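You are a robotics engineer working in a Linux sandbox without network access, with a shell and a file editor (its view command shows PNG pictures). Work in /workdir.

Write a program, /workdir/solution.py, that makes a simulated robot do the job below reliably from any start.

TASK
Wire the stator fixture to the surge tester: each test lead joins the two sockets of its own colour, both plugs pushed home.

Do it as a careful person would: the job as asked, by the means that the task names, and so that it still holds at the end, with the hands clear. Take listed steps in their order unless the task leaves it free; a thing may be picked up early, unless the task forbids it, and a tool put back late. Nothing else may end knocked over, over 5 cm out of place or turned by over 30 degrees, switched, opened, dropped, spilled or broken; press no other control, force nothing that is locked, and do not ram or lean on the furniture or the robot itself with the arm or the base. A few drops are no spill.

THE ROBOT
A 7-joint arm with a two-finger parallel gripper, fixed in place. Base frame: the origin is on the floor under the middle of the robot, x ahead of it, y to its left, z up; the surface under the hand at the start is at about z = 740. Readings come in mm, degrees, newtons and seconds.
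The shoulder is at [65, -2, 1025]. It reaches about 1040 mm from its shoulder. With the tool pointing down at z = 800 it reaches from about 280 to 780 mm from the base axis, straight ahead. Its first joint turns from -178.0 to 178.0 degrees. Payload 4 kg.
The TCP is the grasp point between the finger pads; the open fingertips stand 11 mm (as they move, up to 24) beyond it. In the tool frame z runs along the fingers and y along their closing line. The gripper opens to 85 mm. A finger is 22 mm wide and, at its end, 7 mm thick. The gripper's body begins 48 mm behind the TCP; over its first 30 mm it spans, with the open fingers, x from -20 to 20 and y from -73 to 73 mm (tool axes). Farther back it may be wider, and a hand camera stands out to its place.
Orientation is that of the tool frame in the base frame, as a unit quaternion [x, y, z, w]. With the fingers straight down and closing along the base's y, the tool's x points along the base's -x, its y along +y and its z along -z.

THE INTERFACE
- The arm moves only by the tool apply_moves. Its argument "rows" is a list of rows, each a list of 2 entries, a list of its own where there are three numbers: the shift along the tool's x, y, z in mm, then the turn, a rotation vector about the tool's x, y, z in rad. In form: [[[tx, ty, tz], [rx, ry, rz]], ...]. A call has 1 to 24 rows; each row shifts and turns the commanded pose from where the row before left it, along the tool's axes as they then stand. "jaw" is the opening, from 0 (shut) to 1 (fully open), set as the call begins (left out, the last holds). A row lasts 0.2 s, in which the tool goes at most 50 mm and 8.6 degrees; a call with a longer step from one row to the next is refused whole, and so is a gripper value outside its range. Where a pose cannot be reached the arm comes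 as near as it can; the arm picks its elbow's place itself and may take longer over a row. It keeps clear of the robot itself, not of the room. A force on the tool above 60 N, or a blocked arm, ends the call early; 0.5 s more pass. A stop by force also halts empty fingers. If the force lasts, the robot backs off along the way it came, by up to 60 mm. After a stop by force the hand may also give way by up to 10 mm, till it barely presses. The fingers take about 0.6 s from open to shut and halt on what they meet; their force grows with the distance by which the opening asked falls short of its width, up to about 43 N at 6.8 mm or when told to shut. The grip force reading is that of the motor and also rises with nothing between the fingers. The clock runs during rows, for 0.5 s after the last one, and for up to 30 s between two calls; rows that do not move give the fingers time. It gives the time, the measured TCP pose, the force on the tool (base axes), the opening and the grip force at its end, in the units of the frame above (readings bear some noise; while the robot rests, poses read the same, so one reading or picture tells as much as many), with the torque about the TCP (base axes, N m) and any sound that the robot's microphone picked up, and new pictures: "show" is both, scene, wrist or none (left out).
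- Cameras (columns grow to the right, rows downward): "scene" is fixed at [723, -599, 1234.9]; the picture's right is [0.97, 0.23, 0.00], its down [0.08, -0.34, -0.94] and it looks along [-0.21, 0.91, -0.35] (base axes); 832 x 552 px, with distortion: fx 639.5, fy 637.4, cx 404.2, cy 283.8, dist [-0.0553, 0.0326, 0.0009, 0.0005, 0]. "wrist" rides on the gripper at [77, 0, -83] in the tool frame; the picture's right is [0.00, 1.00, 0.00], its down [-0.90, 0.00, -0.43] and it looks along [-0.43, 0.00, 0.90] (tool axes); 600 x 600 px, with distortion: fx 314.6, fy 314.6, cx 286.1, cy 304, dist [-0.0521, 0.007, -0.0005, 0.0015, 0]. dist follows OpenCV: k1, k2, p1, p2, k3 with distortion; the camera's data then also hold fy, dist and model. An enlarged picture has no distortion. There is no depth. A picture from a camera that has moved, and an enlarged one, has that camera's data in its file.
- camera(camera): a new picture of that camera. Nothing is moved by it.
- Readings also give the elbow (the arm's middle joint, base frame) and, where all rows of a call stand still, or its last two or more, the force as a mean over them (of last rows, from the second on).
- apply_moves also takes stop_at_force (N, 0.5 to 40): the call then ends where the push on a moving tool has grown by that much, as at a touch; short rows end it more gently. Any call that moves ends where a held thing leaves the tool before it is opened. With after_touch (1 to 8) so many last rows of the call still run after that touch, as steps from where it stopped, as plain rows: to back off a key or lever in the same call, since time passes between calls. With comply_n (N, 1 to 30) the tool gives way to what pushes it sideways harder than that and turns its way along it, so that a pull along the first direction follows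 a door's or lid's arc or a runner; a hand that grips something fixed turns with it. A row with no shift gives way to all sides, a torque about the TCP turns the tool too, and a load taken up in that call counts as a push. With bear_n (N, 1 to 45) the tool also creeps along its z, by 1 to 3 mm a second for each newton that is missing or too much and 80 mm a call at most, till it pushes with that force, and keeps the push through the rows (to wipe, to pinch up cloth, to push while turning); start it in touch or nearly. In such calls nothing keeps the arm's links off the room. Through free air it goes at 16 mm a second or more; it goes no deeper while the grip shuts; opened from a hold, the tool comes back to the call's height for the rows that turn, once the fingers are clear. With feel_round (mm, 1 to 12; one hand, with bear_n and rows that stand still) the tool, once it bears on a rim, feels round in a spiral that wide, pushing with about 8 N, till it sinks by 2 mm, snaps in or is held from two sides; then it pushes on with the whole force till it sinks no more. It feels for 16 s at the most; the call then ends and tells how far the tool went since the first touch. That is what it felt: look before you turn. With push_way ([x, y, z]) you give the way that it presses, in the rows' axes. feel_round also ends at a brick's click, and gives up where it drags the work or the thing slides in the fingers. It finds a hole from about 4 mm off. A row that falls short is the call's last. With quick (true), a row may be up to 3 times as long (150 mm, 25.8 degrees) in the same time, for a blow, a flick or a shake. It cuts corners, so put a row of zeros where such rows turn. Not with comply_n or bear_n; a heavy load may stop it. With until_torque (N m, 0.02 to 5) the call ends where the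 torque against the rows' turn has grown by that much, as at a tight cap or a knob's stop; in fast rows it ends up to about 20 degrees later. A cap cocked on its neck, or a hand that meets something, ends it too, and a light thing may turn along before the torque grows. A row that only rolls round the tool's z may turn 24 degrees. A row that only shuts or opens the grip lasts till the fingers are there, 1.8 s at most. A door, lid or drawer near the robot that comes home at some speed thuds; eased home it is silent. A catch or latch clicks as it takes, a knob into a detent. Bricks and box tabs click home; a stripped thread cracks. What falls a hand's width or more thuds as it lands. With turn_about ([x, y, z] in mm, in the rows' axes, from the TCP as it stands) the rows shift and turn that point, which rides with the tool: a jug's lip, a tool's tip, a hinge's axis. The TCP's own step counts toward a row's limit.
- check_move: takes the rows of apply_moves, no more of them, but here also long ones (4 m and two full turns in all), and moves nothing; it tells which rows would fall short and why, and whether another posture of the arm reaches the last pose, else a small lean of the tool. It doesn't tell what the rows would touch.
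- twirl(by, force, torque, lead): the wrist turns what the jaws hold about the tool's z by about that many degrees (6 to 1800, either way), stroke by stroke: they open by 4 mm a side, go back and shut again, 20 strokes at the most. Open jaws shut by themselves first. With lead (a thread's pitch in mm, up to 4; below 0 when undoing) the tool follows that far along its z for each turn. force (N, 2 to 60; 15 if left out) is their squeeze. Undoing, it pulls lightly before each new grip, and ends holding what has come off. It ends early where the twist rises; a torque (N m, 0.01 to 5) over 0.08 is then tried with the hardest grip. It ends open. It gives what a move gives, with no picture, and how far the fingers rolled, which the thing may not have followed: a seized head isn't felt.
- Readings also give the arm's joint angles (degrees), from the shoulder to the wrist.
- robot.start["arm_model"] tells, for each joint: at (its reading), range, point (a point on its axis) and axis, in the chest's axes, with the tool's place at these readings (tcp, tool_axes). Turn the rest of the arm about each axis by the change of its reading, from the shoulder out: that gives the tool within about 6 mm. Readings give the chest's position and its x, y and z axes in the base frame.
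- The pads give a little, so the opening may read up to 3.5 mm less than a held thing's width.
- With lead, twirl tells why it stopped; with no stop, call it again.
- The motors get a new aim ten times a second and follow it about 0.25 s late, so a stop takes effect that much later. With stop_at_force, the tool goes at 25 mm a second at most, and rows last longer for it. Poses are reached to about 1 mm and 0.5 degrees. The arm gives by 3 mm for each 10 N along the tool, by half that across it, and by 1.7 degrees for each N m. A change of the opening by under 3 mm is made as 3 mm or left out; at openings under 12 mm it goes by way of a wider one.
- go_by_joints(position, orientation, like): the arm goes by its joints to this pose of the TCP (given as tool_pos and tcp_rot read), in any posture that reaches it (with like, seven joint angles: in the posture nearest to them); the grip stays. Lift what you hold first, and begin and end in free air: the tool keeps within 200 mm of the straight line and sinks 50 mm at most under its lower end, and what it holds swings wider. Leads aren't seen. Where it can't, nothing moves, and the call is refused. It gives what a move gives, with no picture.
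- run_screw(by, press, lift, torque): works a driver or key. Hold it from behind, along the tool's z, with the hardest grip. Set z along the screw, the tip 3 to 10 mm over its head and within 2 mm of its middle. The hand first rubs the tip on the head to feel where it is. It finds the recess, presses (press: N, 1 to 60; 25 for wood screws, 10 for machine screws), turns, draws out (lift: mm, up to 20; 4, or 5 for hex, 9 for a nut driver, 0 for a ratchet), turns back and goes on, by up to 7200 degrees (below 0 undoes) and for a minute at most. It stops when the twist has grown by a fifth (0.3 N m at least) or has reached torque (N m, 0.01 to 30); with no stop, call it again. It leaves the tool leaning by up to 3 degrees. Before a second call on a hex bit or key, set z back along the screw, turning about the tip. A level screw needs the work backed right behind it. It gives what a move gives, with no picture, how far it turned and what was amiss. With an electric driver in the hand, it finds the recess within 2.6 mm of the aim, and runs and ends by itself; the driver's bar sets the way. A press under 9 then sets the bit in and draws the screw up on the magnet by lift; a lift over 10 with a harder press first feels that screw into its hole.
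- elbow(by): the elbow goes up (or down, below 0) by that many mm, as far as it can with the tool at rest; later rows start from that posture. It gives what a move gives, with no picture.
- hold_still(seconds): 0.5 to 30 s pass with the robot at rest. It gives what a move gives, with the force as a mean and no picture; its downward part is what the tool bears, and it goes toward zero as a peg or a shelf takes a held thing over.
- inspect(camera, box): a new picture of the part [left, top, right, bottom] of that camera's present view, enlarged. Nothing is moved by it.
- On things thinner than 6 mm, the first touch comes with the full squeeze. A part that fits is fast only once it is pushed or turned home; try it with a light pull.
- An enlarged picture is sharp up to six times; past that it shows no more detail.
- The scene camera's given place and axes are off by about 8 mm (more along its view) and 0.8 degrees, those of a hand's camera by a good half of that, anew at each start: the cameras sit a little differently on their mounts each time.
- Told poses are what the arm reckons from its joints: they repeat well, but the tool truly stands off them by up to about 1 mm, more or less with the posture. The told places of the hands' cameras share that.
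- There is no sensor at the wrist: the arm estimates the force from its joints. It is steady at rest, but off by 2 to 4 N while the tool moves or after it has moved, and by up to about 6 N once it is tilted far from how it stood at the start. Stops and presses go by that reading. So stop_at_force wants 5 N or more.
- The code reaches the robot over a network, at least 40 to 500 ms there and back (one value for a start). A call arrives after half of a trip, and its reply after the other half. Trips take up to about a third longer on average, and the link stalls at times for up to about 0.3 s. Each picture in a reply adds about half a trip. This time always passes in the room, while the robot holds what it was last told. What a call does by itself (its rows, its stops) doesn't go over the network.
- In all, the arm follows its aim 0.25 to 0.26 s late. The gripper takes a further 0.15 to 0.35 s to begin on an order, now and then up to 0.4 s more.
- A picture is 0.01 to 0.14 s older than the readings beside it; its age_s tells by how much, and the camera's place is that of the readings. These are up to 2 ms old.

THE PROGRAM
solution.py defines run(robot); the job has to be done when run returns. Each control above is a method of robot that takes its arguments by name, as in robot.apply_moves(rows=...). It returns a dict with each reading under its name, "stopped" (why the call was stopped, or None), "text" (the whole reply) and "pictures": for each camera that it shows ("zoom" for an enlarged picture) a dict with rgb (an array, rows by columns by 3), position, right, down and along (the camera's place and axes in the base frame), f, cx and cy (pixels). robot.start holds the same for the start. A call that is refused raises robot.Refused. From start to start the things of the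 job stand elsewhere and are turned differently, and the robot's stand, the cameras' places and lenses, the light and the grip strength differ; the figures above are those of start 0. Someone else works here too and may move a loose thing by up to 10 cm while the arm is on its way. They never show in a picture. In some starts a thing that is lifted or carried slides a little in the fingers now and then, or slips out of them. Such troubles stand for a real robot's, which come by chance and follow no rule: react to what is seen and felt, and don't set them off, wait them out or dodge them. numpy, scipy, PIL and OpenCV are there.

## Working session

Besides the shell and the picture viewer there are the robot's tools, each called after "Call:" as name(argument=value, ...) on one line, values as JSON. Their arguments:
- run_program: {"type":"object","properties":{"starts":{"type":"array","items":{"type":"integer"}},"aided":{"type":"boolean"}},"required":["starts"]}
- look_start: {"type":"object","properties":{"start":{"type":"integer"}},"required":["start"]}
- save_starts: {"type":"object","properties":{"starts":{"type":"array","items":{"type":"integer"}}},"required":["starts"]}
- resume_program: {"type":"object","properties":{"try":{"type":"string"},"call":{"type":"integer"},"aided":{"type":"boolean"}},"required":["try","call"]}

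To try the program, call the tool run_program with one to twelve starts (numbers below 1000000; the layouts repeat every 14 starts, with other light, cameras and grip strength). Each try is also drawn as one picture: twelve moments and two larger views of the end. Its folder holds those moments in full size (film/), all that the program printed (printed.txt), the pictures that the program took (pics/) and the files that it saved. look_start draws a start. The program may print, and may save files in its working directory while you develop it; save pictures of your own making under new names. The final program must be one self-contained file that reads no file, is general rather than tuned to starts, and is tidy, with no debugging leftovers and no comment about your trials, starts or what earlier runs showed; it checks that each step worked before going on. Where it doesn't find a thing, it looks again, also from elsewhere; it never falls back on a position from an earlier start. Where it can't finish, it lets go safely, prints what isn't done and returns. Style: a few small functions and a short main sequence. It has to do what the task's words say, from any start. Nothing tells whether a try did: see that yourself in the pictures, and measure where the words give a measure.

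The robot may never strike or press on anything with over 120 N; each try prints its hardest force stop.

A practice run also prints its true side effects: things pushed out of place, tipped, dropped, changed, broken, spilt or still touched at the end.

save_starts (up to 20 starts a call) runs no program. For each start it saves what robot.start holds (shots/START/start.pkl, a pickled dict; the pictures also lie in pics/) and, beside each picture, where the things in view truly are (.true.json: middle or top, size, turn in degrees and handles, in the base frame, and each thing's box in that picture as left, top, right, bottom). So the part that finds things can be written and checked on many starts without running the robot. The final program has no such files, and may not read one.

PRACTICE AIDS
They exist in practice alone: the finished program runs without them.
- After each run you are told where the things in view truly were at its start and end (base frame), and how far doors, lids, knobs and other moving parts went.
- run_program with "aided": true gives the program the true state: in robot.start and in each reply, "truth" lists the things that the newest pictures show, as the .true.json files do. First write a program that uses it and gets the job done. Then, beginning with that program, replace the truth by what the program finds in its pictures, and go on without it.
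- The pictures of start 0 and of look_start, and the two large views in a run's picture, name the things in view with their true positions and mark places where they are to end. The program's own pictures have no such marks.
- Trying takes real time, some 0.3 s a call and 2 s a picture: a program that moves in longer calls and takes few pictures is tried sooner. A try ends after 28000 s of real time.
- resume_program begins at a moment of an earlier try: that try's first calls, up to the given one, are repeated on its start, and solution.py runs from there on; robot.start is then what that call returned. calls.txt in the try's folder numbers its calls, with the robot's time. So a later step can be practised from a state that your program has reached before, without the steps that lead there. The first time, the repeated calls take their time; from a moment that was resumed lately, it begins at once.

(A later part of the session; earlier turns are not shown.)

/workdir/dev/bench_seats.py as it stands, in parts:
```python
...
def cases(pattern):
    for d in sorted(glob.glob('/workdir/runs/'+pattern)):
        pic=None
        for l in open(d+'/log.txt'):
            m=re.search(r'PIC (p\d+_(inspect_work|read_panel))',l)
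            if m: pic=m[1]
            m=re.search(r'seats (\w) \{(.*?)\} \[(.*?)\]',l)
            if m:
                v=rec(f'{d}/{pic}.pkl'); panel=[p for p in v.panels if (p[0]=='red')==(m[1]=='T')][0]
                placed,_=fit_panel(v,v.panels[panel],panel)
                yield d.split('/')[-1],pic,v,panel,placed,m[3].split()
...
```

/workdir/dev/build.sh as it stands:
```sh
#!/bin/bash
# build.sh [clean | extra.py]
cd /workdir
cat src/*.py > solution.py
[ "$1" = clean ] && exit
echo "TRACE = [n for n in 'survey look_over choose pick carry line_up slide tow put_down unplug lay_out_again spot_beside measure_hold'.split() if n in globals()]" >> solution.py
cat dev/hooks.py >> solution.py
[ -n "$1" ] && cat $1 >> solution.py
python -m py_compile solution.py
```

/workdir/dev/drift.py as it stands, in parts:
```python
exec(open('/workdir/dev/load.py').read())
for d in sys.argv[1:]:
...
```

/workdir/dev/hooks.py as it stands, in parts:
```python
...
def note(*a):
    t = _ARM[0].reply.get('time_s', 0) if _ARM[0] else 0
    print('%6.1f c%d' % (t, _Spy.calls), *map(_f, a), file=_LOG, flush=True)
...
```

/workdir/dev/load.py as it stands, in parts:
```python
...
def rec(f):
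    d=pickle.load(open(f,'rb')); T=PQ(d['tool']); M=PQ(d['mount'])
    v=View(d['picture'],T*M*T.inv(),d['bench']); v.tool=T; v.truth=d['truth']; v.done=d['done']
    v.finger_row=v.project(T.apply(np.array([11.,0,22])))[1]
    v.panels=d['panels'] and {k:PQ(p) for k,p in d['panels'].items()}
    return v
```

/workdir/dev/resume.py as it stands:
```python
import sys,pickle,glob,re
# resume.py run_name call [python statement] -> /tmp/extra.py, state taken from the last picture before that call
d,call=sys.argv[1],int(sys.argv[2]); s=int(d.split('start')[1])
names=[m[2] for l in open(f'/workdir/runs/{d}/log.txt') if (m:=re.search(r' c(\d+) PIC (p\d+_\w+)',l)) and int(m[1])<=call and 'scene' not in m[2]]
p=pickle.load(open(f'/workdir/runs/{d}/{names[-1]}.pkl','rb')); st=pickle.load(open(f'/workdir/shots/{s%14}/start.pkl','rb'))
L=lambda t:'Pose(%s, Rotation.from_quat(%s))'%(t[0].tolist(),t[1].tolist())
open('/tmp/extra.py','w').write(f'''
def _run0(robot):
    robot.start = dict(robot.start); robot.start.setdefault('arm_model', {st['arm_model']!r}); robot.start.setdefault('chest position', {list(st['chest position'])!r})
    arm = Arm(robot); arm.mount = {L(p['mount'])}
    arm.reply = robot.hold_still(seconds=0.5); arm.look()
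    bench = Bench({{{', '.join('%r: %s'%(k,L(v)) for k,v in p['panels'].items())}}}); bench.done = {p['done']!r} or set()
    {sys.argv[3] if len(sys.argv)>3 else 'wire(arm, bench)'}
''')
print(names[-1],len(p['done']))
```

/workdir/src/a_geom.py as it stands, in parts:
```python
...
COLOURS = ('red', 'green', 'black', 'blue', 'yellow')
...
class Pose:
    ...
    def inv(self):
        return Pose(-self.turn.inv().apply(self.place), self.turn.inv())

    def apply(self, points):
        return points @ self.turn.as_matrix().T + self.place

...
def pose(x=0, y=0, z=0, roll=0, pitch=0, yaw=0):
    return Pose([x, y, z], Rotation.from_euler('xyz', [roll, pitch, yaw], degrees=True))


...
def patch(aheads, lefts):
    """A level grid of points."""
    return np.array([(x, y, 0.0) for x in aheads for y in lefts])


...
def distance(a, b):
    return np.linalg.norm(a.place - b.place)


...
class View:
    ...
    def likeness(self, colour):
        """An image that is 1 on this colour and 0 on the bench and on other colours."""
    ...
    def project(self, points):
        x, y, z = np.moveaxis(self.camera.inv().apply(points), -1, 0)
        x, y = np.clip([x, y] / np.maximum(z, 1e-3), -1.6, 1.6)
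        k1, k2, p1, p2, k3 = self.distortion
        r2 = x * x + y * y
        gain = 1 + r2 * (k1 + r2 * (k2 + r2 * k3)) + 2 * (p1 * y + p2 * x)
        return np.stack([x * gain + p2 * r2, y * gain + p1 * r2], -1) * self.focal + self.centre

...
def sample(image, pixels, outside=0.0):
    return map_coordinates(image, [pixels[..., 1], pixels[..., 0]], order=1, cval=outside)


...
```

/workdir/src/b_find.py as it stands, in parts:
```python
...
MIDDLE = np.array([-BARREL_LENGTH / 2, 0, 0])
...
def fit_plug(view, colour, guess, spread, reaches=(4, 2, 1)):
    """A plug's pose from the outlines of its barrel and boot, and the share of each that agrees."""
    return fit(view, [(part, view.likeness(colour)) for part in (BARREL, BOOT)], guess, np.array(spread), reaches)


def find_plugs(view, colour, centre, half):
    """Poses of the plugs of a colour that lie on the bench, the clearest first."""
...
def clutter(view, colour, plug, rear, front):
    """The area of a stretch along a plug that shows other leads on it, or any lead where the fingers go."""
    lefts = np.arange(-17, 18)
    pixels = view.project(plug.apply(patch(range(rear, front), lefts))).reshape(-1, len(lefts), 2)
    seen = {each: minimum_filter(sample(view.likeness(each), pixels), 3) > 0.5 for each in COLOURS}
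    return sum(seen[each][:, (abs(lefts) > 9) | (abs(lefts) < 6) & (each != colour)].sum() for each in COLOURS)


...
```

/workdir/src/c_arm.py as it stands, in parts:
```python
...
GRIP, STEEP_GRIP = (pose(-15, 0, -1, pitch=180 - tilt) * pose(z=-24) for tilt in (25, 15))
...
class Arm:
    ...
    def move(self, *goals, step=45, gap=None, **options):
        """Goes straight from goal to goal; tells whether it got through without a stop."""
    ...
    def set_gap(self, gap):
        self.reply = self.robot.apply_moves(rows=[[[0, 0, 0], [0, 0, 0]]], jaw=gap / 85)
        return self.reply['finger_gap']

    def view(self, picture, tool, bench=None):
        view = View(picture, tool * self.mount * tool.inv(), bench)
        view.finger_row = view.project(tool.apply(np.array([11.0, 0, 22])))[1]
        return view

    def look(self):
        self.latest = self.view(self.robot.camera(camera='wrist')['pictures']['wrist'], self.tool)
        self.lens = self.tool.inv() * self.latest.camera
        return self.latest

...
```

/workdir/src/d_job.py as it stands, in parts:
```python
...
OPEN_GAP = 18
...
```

View /workdir/v/m.png

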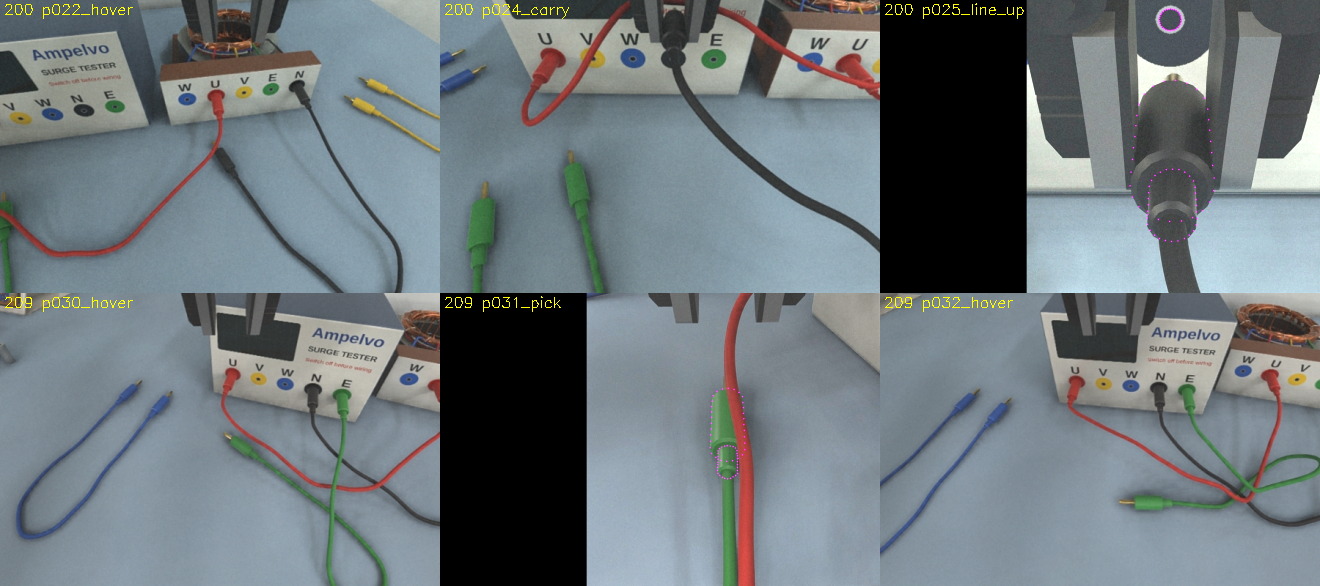

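```bash
cd /workdir; python dev/resume.py 024_start200 159 "probe_run(arm, bench)"; cat >> /tmp/extra.py <<'EOF'
def probe_run(arm, bench):
    def state(tag): note('STATE', tag, arm.tool, arm.force); arm.look()
    arm.set_gap(OPEN_GAP); t0 = arm.tool; plug = t0 * GRIP.inv()
    arm.move(plug * pose(-10, 0, 40) * GRIP, step=30); state('up40')
    arm.move(plug * pose(-50, 0, 60) * pose(pitch=25) * GRIP, step=30); state('vertical')
    arm.move(plug * pose(-60, 0, 70) * pose(pitch=40) * GRIP, step=30); state('beyond')
    arm.move(plug * pose(-60, 0, 190) * GRIP, step=30, stop_at_force=8); state('top')
EOF
dev/build.sh /tmp/extra.py
cat > /tmp/t.py <<'EOF'
exec(open('/workdir/dev/load.py').read())
import re
def clutter2(view, colour, plug, rear, front):
    lefts = np.arange(-17, 18)
    pixels = view.project(plug.apply(patch(range(rear, front), lefts))).reshape(-1, len(lefts), 2)
    seen = {each: minimum_filter(sample(view.likeness(each), pixels), 3) > 0.5 for each in COLOURS}
    return sum(seen[each][:, (abs(lefts) > 9) | (each != colour) & ((abs(lefts) < 6) | (each != 'black'))].sum() for each in COLOURS)
n=0;ch=[];cov=[]
for d in sorted(glob.glob('/workdir/runs/02[24]_*')):
    for l in open(d+'/log.txt'):
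        m=re.search(r'PIC (p\d+_pick)',l)
        if m: pic=m[1]
        m=re.search(r' pick +(\w+) <(\S+) (\S+) (\S+)\|\S+ \S+ (\S+)>',l)
        if m:
            v=rec(f'{d}/{pic}.pkl'); c=m[1]; plug=pose(*map(float,m.groups()[1:4]),yaw=float(m[5]))
            found=[e for e in find_plugs(v,c,plug.apply(MIDDLE),60) if distance(e,plug)<15]
            plug,_=fit_plug(v,c,(found+[plug])[0],[3,3,0.3,0.01,0.5,5]); n+=1
            b=[next((k for k in range(0,50,4) if f(v,c,plug,-29-k,-1-k)<12),None) for f in (clutter,clutter2)]
            a=(int(clutter(v,c,plug,-29,30)),int(clutter2(v,c,plug,-29,55)))
            if b[0]!=b[1]: ch.append((d[-3:]+pic[:4],*b))
            if (a[0]>12)!=(a[1]>12): cov.append((d[-3:]+pic[:4],*a))
print(n,ch); print(len(cov),cov)
EOF
python /tmp/t.py
```

```text
p025_line_up 3
247 [('209p031', 20, None)]
26 [('101p033', 0, 13), ('102p023', 3, 155), ('104p029', 0, 167), ('109p025', 0, 49), ('109p029', 7, 56), ('111p023', 0, 22), ('111p044', 11, 50), ('t99p038', 0, 30), ('200p023', 1, 152), ('201p017', 0, 227), ('201p025', 0, 58), ('201p031', 0, 52), ('201p035', 0, 20), ('202p023', 0, 178), ('204p011', 0, 14), ('204p015', 0, 15), ('204p019', 0, 14), ('204p023', 0, 24), ('204p027', 0, 21), ('204p044', 0, 58), ('205p009', 0, 30), ('206p045', 0, 45), ('207p025', 0, 35), ('207p029', 2, 40), ('209p061', 0, 57), ('211p069', 0, 165)]
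```

Call:
resume_program(try="024_start200", call=159, aided=true)

```text
start 200: the program ran to its end; ended at 209 s after 11 calls; force stops 0; side effects: none; picture: runs/026_start200/film.png
truly, at the start (base frame, mm): blue test lead middle [135.0, 632.0, 743.0]; blue test plug middle [241.0, 684.0, 746.0], turned -79.0 degrees; blue test plug middle [253.0, 625.0, 746.0], turned -79.0 degrees; green test lead middle [228.0, 335.0, 743.0]; green test plug middle [235.0, 454.0, 746.0], turned -18.0 degrees; green test plug middle [292.0, 435.0, 746.0], turned -18.0 degrees; red test lead middle [323.0, 277.0, 743.0]; red test plug middle [380.0, 379.0, 746.0], turned -43.0 degrees; red test plug middle [425.0, 338.0, 746.0], turned -43.0 degrees; black test lead middle [376.0, 207.0, 743.0]; black test plug middle [468.0, 282.0, 746.0], turned -67.0 degrees; black test plug middle [492.0, 227.0, 746.0], turned -67.0 degrees; yellow test lead middle [662.0, 54.0, 743.0]; yellow test plug middle [653.0, 172.0, 746.0], turned -11.0 degrees; yellow test plug middle [712.0, 161.0, 746.0], turned -11.0 degrees; surge tester middle [423.0, 518.0, 815.0], turned -45.0 degrees
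truly, at the end (base frame, mm): blue test lead middle [135.0, 632.0, 743.0]; blue test plug middle [241.0, 684.0, 746.0], turned -79.0 degrees; blue test plug middle [253.0, 625.0, 746.0], turned -79.0 degrees; green test lead middle [228.0, 335.0, 743.0]; green test plug middle [235.0, 454.0, 746.0], turned -18.0 degrees; green test plug middle [292.0, 435.0, 746.0], turned -18.0 degrees; red test lead middle [357.0, 366.0, 796.0]; red test plug middle [322.0, 518.0, 788.0], turned -44.0 degrees; red test plug middle [507.0, 327.0, 788.0], turned -47.0 degrees; black test lead middle [428.0, 285.0, 765.0]; black test plug middle [398.0, 442.0, 788.0], turned -45.0 degrees; black test plug middle [582.0, 249.0, 788.0], turned -46.0 degrees; yellow test lead middle [662.0, 54.0, 743.0]; yellow test plug middle [653.0, 172.0, 746.0], turned -11.0 degrees; yellow test plug middle [712.0, 161.0, 746.0], turned -11.0 degrees; surge tester middle [423.0, 518.0, 815.0], turned -45.0 degrees
END done 3 sim 209.1 real 34
```

```bash
cd /workdir && cat dev/build.sh && cat src/d_job.py
```

```text
#!/bin/bash
# build.sh [clean | extra.py]
cd /workdir
cat src/*.py > solution.py
[ "$1" = clean ] && exit
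echo "TRACE = [n for n in 'survey look_over choose pick carry line_up slide tow put_down unplug lay_out_again spot_beside measure_hold'.split() if n in globals()]" >> solution.py
cat dev/hooks.py >> solution.py
[ -n "$1" ] && cat $1 >> solution.py
python -m py_compile solution.py


# ---------------------------------------------------------------- what is known of the bench

UP = np.array([0, 0, 1.0])
PLUG_Z = BENCH_Z + PLUG_RADIUS
HOVER, LIFT, HANG = 190 * UP, 70 * UP, 440 * UP
OPEN_GAP = 18
GUARD = 12  # N: a move near the things stops at this push
CLEAR = 12  # square mm of other leads that a free plug may show
CAUGHT = -9  # from this depth on, a socket holds the pin
# Corners of the hand's bulk in the tool's axes: fingers, linkages, body, camera and the box opposite it.
HAND = np.array([(x, side * y, z) for side in (-1, 1) for x, y, z in [
    (-11, 16, 22), (11, 16, 22), (-14, 41, -25), (14, 41, -25), (-11, 53, -45), (11, 53, -45), (-9, 65, -66),
    (9, 65, -66), (-30, 43, -80), (30, 43, -80), (0, 50, -110), (96, 25, -80), (96, 25, -110), (76, 45, -136),
    (-57, 17, -76), (-57, 17, -116)]], float)
LOADED_HAND = np.vstack([HAND, GRIP.inv().apply(PIN_LENGTH * np.eye(3)[:1])])


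class Bench:
    """The panels, the loose plugs, the sockets that are done and the places that were tried."""

    def __init__(self, panels):
        self.panels = panels
        self.loose = {colour: [] for colour in COLOURS}
        self.done, self.proud, self.pushes, self.tried = set(), {}, Counter(), []

    def socket(self, panel, colour):
        return self.panels[panel] * pose(y=SOCKET_Y[panel.index(colour)])

    def open_panels(self, colour):
        return [panel for panel in self.panels if (panel, colour) not in self.done]

    def front(self):
        """Axes between the two panels."""
        return between(*self.panels.values(), 0.5)

    def room(self, tools, body=HAND, but=None):
        """How far a body keeps from the two boxes and the plugs in them, at these poses."""
        points = np.vstack([tool.apply(body) for tool in tools])
        boxes = [(placed, [110, 0, 27], [110, 108, 75]) for placed in self.panels.values()]
        boxes += [(self.socket(*key), [-20, 0, -25], [20, 12, 32]) for key in self.done if key != but]
        return min((np.abs(placed.inv().apply(points) - middle) - half).max(1).min() for placed, middle, half in boxes)

    def way_in(self, panel, colour, grip):
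        """The tool's poses above, before and at a socket, rolled as far as the hand needs for room."""
        def way(roll):
            socket = self.socket(panel, colour) * pose(roll=roll)
            return [socket * pose(x, 0, z) * grip for x, z in [(-40, 65), (-40, 0), (0, 0)]]

        def merit(roll):
            return min(5, self.room(along(way(roll), 4), but=(panel, colour))) - abs(roll) / 24

        return way(max(range(-24, 25, 8), key=merit))

    def worth_a_try(self, placed):
        return sum(distance(placed, other) < 8 for other in self.tried) < 2

    def note_panel(self, view, panel):
        """Measures a panel anew, wherever it stands in the view; tells whether it was seen."""
        placed, agreement = fit_panel(view, self.panels[panel], panel)
        if agreement < 3.3:
            rows = [row[1:] for row in find_panels(view, self.panels[panel].place, 220) if row[0] == panel]
            placed, agreement = max(rows + [(placed, agreement)], key=lambda row: row[1])
        if agreement > 2.6:
            self.panels[panel] = placed
        return agreement > 2.6

    def note_plugs(self, view, colour, centre):
        """Brings the list of a colour's loose plugs up to date from a view; gives those in it."""
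        seated = [view.project(self.socket(*key).apply(MIDDLE)) for key in self.done if key[1] == colour]

        def is_loose(plug):
            middle = plug.apply(MIDDLE)
            return (all(np.abs(box.inv().apply(middle)[:2] - [110, 0]).max() > 108 for box in self.panels.values())
                    and all(np.linalg.norm(view.project(middle) - pixel) > 15 for pixel in seated))

        found = list(filter(is_loose, find_plugs(view, colour, np.r_[centre[:2], PLUG_Z], 280)))
        found = found[:len(self.open_panels(colour))]
        unseen = [plug for plug in self.loose[colour]
                  if not view.shows(plug.apply(MIDDLE)) and all(distance(plug, other) > 20 for other in found)]
        self.loose[colour] = (found + unseen)[:len(self.open_panels(colour))]
        return found


# ---------------------------------------------------------------- looking

def hover(arm, place, height=PLUG_Z + HOVER[2]):
    """Takes the hand camera over a place, as near as the arm gets, and gives its view."""
    x, y, _ = place - arm.shoulder
    tool = arm.stance(np.degrees(np.arctan2(y, x)), np.clip(np.hypot(x, y) - 20, 360, 700), height)
    options = [Pose(tool.place, pose(yaw=yaw).turn * tool.turn) for yaw in (0, -20, 20, -40, 40)]
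    arm.travel(max(options, key=lambda option: arm.plan(option)[0]))
    return arm.look()


def survey(arm):
    """Calibrates the hand camera and finds both panels."""
    shots, rows = [(arm.reply['pictures']['wrist'], arm.tool)], []
    for bearing in (25, -15, 50, -45, 5, 75, -75, 105, -105, 35, -30):
        try:
            shots.append((hover(arm, arm.stance(bearing, 495, 0).place, 1020).picture, arm.tool))
        except arm.troubles:
            continue
        mount = mount_error([View(picture, tool.inv()) for picture, tool in shots], arm.reply['finger_gap'])
        if mount is None:
            continue
        arm.mount = mount
        rows += find_panels(arm.view(*shots[-1]), np.r_[arm.tool.place[:2], BENCH_Z + SOCKET_HEIGHT], 500)
        best = peaks(np.array([row[2] for row in rows]), [row[1].place for row in rows], 4.1, 150)[:2]
        if len({rows[i][0] for i in best}) == 2:
            return Bench(dict(rows[i][:2] for i in best))
    return None


def look_over(arm, bench, place):
    """Notes the panels and the loose plugs round a place; gives the plugs in view by colour."""
    view = hover(arm, place)
    for panel, placed in bench.panels.items():
        if view.shows(placed.place):
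            bench.note_panel(view, panel)
    return {colour: bench.note_plugs(view, colour, place) for colour in COLOURS if bench.open_panels(colour)}


def search_places(bench):
    return [bench.front().apply(np.array([x, y, 0.0])) for x, y in
            [(-140, 280), (-140, 0), (-140, -280), (-140, -500), (-280, -200), (-280, 200), (-140, 450)]]


# ---------------------------------------------------------------- choosing and taking a plug

def carry_path(bench, start, goal):
    """The tool's poses from start round the boxes to goal; None without a way."""
    front = bench.front()
    for lane in (np.inf, -80, -120, -160, -200):
        turns = [tool.shifted(front.turn.apply([min(0, lane - front.inv().apply(tool.place)[0]), 0, 0]))
                 for tool in (start, goal)]
        path = [start, *turns, goal]
        if bench.room(along(path, 24), LOADED_HAND) > min(15, bench.room([start, goal], LOADED_HAND) - 2):
            return path
    return None


def route(bench, colour, plug, panel, grip, back):
    """The tool's poses from above a plug, by way of a place behind it, to its socket; None without room."""
    way_in, behind = bench.way_in(panel, colour, grip), plug * pose(x=-back) * grip
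    path = carry_path(bench, behind.shifted(LIFT), way_in[0])
    if path and bench.room([plug * grip, behind]) > 4 and bench.room(way_in) > 0:
        return [(plug * grip).shifted(HOVER), plug * grip, behind, *path, way_in[-1]]
    return None


def way_down(view, colour, plug):
    """How far behind its grip the fingers can come down astride a plug; None if nowhere."""
    return next((back for back in range(0, 50, 4) if clutter(view, colour, plug, -29 - back, -1 - back) < CLEAR), None)


def choose(arm, bench, colour, plugs):
    """The plug to take next, its panel, the grip and the route; None if no plug can be taken."""
    options = []
    for plug, panel in product(filter(bench.worth_a_try, plugs), bench.open_panels(colour)):
        back = way_down(arm.latest, colour, plug)
        covered = back != 0 or clutter(arm.latest, colour, plug, -29, 30) > CLEAR
        for grip in (GRIP, STEEP_GRIP) * (back is not None):
            poses = route(bench, colour, plug, panel, grip, back + 30 * covered)
            merit, room, _, _ = arm.plan(*poses) if poses else (0, 0, 0, 0)
            if room > 3:
                options.append((merit - 0.1 * distance(plug, poses[-1]) - 20 * covered, plug, panel, grip, poses))
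                break
    return max(options, key=lambda option: option[0])[1:] if options else None


def find_choice(arm, bench, colour):
    """Looks at the known plugs of a colour, then for missing ones, till one can be taken."""
    known = [plug.place for plug in sorted(bench.loose[colour], key=lambda plug: distance(plug, bench.front()))]
    for count, place in enumerate(known + search_places(bench)):
        if count >= len(known) and len(bench.loose[colour]) == len(bench.open_panels(colour)):
            break
        with suppress(Setback):
            if choice := choose(arm, bench, colour, look_over(arm, bench, place)[colour]):
                return choice
    return None


def check_hold(arm):
    if abs(arm.reply['finger_gap'] - 2 * PLUG_RADIUS) > 1.5:
        raise Setback('the fingers do not hold the barrel')


def take(arm, plug, grip, back=0, slant=0):
    """Comes down astride a plug, slides up to its barrel and grips it; gives its pose in the tool's axes."""
    way = [plug * pose(-back - slant * z, 0, z) * grip for z in (45, 12, 0)]
    arm.reach(*way[:2], step=25, gap=OPEN_GAP)
    arm.settle(way[1], 0.7)
    arm.move(way[2], plug * grip, step=4, stop_at_force=10)
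    held, arm.free_force = arm.tool.inv() * plug, arm.force
    arm.set_gap(0)
    check_hold(arm)
    return held


def pick(arm, bench, colour, plug, grip):
    """Has a close look at a loose plug and takes it, from behind where another lead is in the way."""
    bench.tried.append(plug)
    arm.reach((plug * grip).shifted(55 * UP), gap=OPEN_GAP)
    view = arm.look_closely(plug.apply(1.5 * MIDDLE), 55)
    found = [each for each in find_plugs(view, colour, plug.apply(MIDDLE), 60) if distance(each, plug) < 15]
    plug, shares = fit_plug(view, colour, (found + [plug])[0], [3, 3, 0.3, 0.01, 0.5, 5])
    back = way_down(view, colour, plug)
    if shares[0] < 0.4 or back is None:
        raise Setback('the plug does not lie as it was seen')
    covered = back > 0 or clutter(view, colour, plug, -29, 30) > CLEAR
    held = take(arm, plug, grip, back, covered)
    if covered:
        arm.move(*(plug * pose(-back - x, 0, z) * grip for x, z in [(25, 3), (55, 40)]), stop_at_force=GUARD)
    return held


def put_down(arm, bench):
    """Lowers what the fingers hold to the bench, well before the boxes."""
    for out in range(0, 200, 20):
        spot = arm.tool.shifted(bench.front().turn.apply([-out, 0, 0]))
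        drop = (BENCH_Z + 3 - spot.apply(HAND)[:, 2].min()) * UP
        if bench.room([spot.shifted(drop)], LOADED_HAND) > 30:
            break
    arm.move(spot, stop_at_force=GUARD)
    low = arm.tool.shifted(min(drop[2], 0) * UP)
    for _ in range(4):
        if arm.move(low, stop_at_force=8) or arm.force[2] > 7:
            break


@contextmanager
def handling(arm, bench):
    """Ends a step with the fingers open and the hand up; after a setback, what they hold is put down first."""
    try:
        yield
    except arm.troubles:
        arm.move(arm.tool)
        if 1.5 < arm.reply['finger_gap'] < OPEN_GAP - 1:
            put_down(arm, bench)
        raise
    finally:
        arm.set_gap(OPEN_GAP)
        back = -25 * arm.tool.turn.apply([0, 0, 1]) * [1, 1, 0]
        rise = max(0, PLUG_Z + HOVER[2] + GRIP.place[2] - arm.tool.place[2])
        arm.move(arm.tool.shifted(back + min(rise, 40) * UP), arm.tool.shifted(2 * back + rise * UP), step=30)


# ---------------------------------------------------------------- plugging in

def carry(arm, bench, colour, panel, held):
    """Brings the held plug above and before its socket, which is measured anew."""
    for _ in range(3):
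        lifted = arm.tool.shifted(max(0, PLUG_Z + LIFT[2] - (arm.tool * held).place[2]) * UP)
        path = carry_path(bench, lifted, bench.way_in(panel, colour, held.inv())[0])
        if not path:
            break
        arm.reach(*path, stop_at_force=GUARD)
        check_hold(arm)
        before = bench.panels[panel]
        if not bench.note_panel(arm.look(), panel):
            break
        if distance(before, bench.panels[panel]) < 12:
            return
    raise Setback('the panel is not where it was seen')


def measure_hold(view, colour, tool, held):
    """The held plug's pose from a close view, also after it has slid in the fingers."""
    centred, fits = tool * Pose(held.place * [1, 0, 1], held.turn), []
    for x, pitch in product((0, -5, 5), (0, -10, 10)):
        guess = centred * pose(*MIDDLE) * pose(x=x, pitch=pitch) * pose(*-MIDDLE)
        fits.append(fit_plug(view, colour, guess, [2, 0.5, 1.5, 0.01, 3, 0.7], (4, 2, 1, 0.5)))
        if fits[-1][1].sum() > 1.0:
            break
    plug, shares = max(fits, key=lambda each: each[1].sum())
    if shares.sum() < 0.5:
        raise Setback('the plug is not seen in the fingers')
    return tool.inv() * plug


def line_up(arm, bench, colour, panel, held):
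    """Sets the pin before the hole; gives the hole's pose and the plug's in the tool's axes."""
    _, before, home = bench.way_in(panel, colour, held.inv())
    socket = home * held
    arm.reach(before, step=20, stop_at_force=GUARD)
    check_hold(arm)
    view = arm.look_closely((arm.tool * held).apply(MIDDLE), 24)
    held = measure_hold(view, colour, arm.tool, held)
    across = np.array([0.05, 1, 1, 0.01, 0.01, 0.01])
    hole, shares = fit(view, [(HOLE, -view.level.mean(2))], socket, across, (2, 1, 0.5))
    hole = hole if shares[0] > 0.6 else socket
    if bench.room([hole * held.inv()]) < -3:
        raise Setback('the plug has slid too far in the fingers')
    goal = hole * pose(x=-PIN_LENGTH - 3) * held.inv()
    arm.reach(goal, step=10, stop_at_force=GUARD)
    arm.settle(goal, 0.4)
    arm.free_force = arm.force
    return hole, held


def slide(arm, socket, held, step):
    """Wiggles the held plug in or out, giving way sideways, till it snaps in, is out or sticks.

    Gives whether it snapped in, its depth and the push on it.
    """
    socket, held = socket * pose(x=10), held * pose(x=10)
    for count in range(30):
        place = (socket.inv() * arm.tool * held).place
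        push = socket.turn.inv().apply(arm.free_force - arm.force)
        snapped, inside = arm.heard('snap'), place[0] > CAUGHT
        at_end = place[0] > 3 if step > 0 else place[0] < -22
        if snapped or at_end or push[0] * np.sign(step) > (19 if inside else 12):
            break
        aside = 0.7 * place if place[0] < -PIN_LENGTH else 0.2 * place + 0.3 * push
        sway = inside * (-1) ** count
        swayed = between(arm.tool, socket * pose(*place, roll=4 * sway, pitch=1.5 + 3 * sway) * held.inv(), 0.7)
        arm.move(swayed.shifted(socket.turn.apply([step, -aside[1], -aside[2]])))
    arm.move(arm.tool.shifted(socket.turn.apply([-0.4 * push[0], 0, 0])))
    return snapped or arm.heard('snap'), place[0], push[0]


def pull_out(arm, socket, held):
    _, depth, push = slide(arm, socket, held, -3)
    if depth > -20 or push < -8:
        arm.set_gap(OPEN_GAP)
        raise Setback('the plug does not come out')
    check_hold(arm)


def insert(arm, bench, colour, panel, held):
    """Plugs in, lining up afresh each time that the pin misses the hole."""
    for _ in range(3):
        hole, held = line_up(arm, bench, colour, panel, held)
        snapped, depth, _ = slide(arm, hole, held, 1.5)
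        if snapped:
            bench.done.add((panel, colour))
            return
        if depth > CAUGHT:
            arm.set_gap(OPEN_GAP)
            raise Setback('the plug did not snap home')
        pull_out(arm, hole, held)
    raise Setback('the pin did not find the hole')


def take_at_socket(arm, bench, colour, panel, *then, out=0):
    """Grips a plug in its socket, in a posture that suits the poses then; gives the socket and the hold."""
    above, _, home = bench.way_in(panel, colour, GRIP)
    arm.travel(above.shifted(LIFT), home, above, *then)
    arm.reach(above, gap=OPEN_GAP)
    bench.note_panel(arm.look(), panel)
    socket = bench.way_in(panel, colour, GRIP)[-1] * GRIP.inv()
    return socket, take(arm, socket * pose(x=-out), GRIP)


def unplug(arm, bench, colour, panel, *then, out=0):
    socket, held = take_at_socket(arm, bench, colour, panel, *then, out=out)
    bench.done.discard((panel, colour))
    pull_out(arm, socket, held)
    return held


# ---------------------------------------------------------------- freeing a plug that lies badly

def bare_spots(arm, bench, view, colour, centre):
    """Poses near centre in which a plug would lie free and within reach, as (merit, pose), the best first."""
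    spots = []
    for shift in patch(range(-120, 121, 20), range(-120, 121, 20)):
        spot = centre.shifted(shift)
        radius = np.linalg.norm((spot.place - arm.shoulder)[:2])
        if 440 < radius < 760 and bench.room([spot], patch((-30, 30), (0,))) > 60:
            area = spot.apply(patch(range(-70, 41, 4), range(-40, 41, 4)))
            bareness = view.share('bench', area) + view.share(colour, area)
            tries = sum(distance(spot, other) < 30 for other in bench.tried)
            spots.append((bareness - distance(spot, centre) / 1500 - tries / 20, spot))
    return sorted(spots, key=lambda spot: -spot[0])


def spot_beside(arm, bench, colour):
    """A bare place beside the wiring, the panel next to it and the tool's poses that lay a hanging plug there."""
    options = []
    for panel, placed in bench.panels.items():
        side = np.sign(bench.front().inv().apply(placed.place)[1])
        centre = placed * pose(-130, 170 * side, PLUG_RADIUS - SOCKET_HEIGHT)
        with suppress(Setback):
            for merit, spot in bare_spots(arm, bench, hover(arm, centre.place), colour, centre)[:12:3]:
                stroke = [spot.shifted(HANG) * pose(x=90) * GRIP, spot.shifted(0.55 * HANG) * pose(x=-20) * GRIP]
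                if arm.plan(*stroke, bench.way_in(panel, colour, GRIP)[0])[1] > 3:
                    options.append((merit - distance(spot, bench.socket(panel, colour)) / 3000, spot, panel, stroke))
    if not options:
        raise Setback('no bare place for the lead')
    return max(options, key=lambda option: option[0])[1:]


def lay_out_again(arm, bench, colour):
    """Unplugs a half-wired lead, lifts it clear of the others, lays its free end beside them and plugs in again."""
    spot, panel, stroke = spot_beside(arm, bench, colour)
    seat = next(each for each in bench.panels if (each, colour) in bench.done)
    bench.tried.append(spot)
    with handling(arm, bench):
        held = unplug(arm, bench, colour, seat, *stroke, bench.way_in(panel, colour, GRIP)[0])
        out = arm.tool.shifted(bench.panels[seat].turn.apply([-60, 0, 40]))
        arm.reach(out, out.shifted(HOVER), stroke[0], stop_at_force=GUARD)
        bench.loose[colour] = [spot]
        arm.reach(stroke[1], stop_at_force=GUARD)
        carry(arm, bench, colour, panel, held)
        insert(arm, bench, colour, panel, held)


def cable_grips(bench, view, colour, plug):
    """Free places on the cable near a plug, headed for the plug, the nearest first."""
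    root = plug * pose(x=-52, z=-3)
    grips = [grip * pose(yaw=180 * ((grip.inv() * plug).place[0] < 0))
             for grip in find_cable(view, colour, root.place, 150)]
    return sorted(filter(bench.worth_a_try, grips),
                  key=lambda grip: distance(grip, root) + abs(wrap(grip.heading - plug.heading)) / 3)


def tow(arm, bench, colour, plug):
    """Draws a plug by its cable to a bare place."""
    view = hover(arm, plug.apply(3 * MIDDLE))
    for grip in cable_grips(bench, view, colour, plug)[:12]:
        heading = grip.heading + np.clip(wrap(bench.front().heading - grip.heading), -100, 100)
        spots = [spot for _, spot in bare_spots(arm, bench, view, colour, pose(*grip.place, yaw=heading))
                 if distance(spot, plug) > 40]
        for spot, pitch, yaw in product(spots[:9:4], (180, 160, 200), (0, 180)):
            hand = pose(pitch=pitch) * pose(z=-25, yaw=yaw)
            path = [each * hand for each in (
                grip.shifted(HOVER), grip, grip * pose(-20, 0, 10), grip * pose(-20, 0, 60),
                spot * pose(-20, 0, 60), spot * pose(-50, 0, 4))]
            if bench.room(along(path, 6)) > 5 and arm.plan(*path)[1] > 3:
                bench.tried.append(grip)
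                arm.travel(*path)
                with handling(arm, bench):
                    arm.reach(path[1].shifted(20 * UP), gap=OPEN_GAP)
                    arm.move(path[1].shifted(-2 * UP), step=4, stop_at_force=8)
                    arm.set_gap(0)
                    arm.reach(*path[2:], stop_at_force=GUARD)
                return
    raise Setback('no part of the lead can be taken')


# ---------------------------------------------------------------- the job

def connect(arm, bench, colour):
    """Takes one plug of a colour to a socket of that colour, or frees one if none can be taken."""
    if choice := find_choice(arm, bench, colour):
        plug, panel, grip, poses = choice
        arm.travel(*poses)
        with handling(arm, bench):
            held = pick(arm, bench, colour, plug, grip)
            carry(arm, bench, colour, panel, held)
            insert(arm, bench, colour, panel, held)
        bench.loose[colour].remove(plug)
    elif len(bench.open_panels(colour)) == 1:
        lay_out_again(arm, bench, colour)
    else:
        before_panels = bench.front() * pose(-100, 0, PLUG_RADIUS - SOCKET_HEIGHT)
        tow(arm, bench, colour, next(iter(bench.loose[colour]), before_panels))


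def read_panel(arm, bench, panel):
    """Notes which sockets of a panel hold a plug, and how far those that are not home stand out."""
    for x, y in [(-70, 0), (-130, 70), (-130, -70)]:
        look_over(arm, bench, bench.panels[panel].apply(np.array([x, y, 0.0])))
        view = arm.look_closely(bench.panels[panel].place, 125)
        if bench.note_panel(view, panel):
            outs = {colour: stand_out(view, colour, bench.socket(panel, colour)) for colour in panel}
            outs = {colour: out for colour, out in outs.items() if out is not None}
            bench.done = {key for key in bench.done if key[0] != panel} | {(panel, colour) for colour in outs}
            bench.proud[panel] = {colour: out for colour, out in outs.items() if out > 2}
            return bench.proud[panel]
    raise Setback('a panel is out of sight')


def inspect_work(arm, bench):
    """Looks at both panels; a plug that stands out is pushed with a fresh grip, or at last plugged in anew."""
    for panel in bench.panels:
        while proud := [colour for colour in read_panel(arm, bench, panel) if bench.pushes[panel, colour] < 10]:
            colour, out = proud[0], bench.proud[panel][proud[0]]
            bench.pushes[panel, colour] += 1
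            with handling(arm, bench):
                if bench.pushes[panel, colour] % 4:
                    slide(arm, *take_at_socket(arm, bench, colour, panel, out=out), 1.5)
                else:
                    insert(arm, bench, colour, panel, unplug(arm, bench, colour, panel, out=out))


def next_colour(bench, attempts):
    """A half-wired lead first, then from the middle outward; a lead that keeps failing waits its turn."""
    def rank(colour):
        nearest = min([distance(plug, bench.front()) for plug in bench.loose[colour]], default=np.inf)
        return attempts[colour] // 8, len(bench.open_panels(colour)), nearest

    left = [colour for colour in COLOURS if bench.open_panels(colour) and attempts[colour] < 16]
    return min(left, key=rank, default=None)


def wire(arm, bench):
    attempts, in_doubt = dict.fromkeys(COLOURS, 0), False
    for place in search_places(bench)[:3]:
        with suppress(*arm.troubles):
            look_over(arm, bench, place)
    for _ in range(45):
        try:
            if in_doubt or next_colour(bench, attempts) is None:
                in_doubt = False
                inspect_work(arm, bench)
            colour = next_colour(bench, attempts)
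            if colour is None:
                return
            attempts[colour] += 1
            in_doubt = True
            connect(arm, bench, colour)
            in_doubt = False
        except arm.troubles as trouble:
            print(f'Trying again: {trouble}.')


def run(robot):
    arm = Arm(robot)
    bench = survey(arm)
    if bench is None:
        print('Nothing is wired: the two socket panels were not found.')
        return
    wire(arm, bench)
    for colour in COLOURS:
        if bench.open_panels(colour) or any(colour in outs for outs in bench.proud.values()):
            print(f'Not done: the {colour} lead is not pushed home at both ends.')
```

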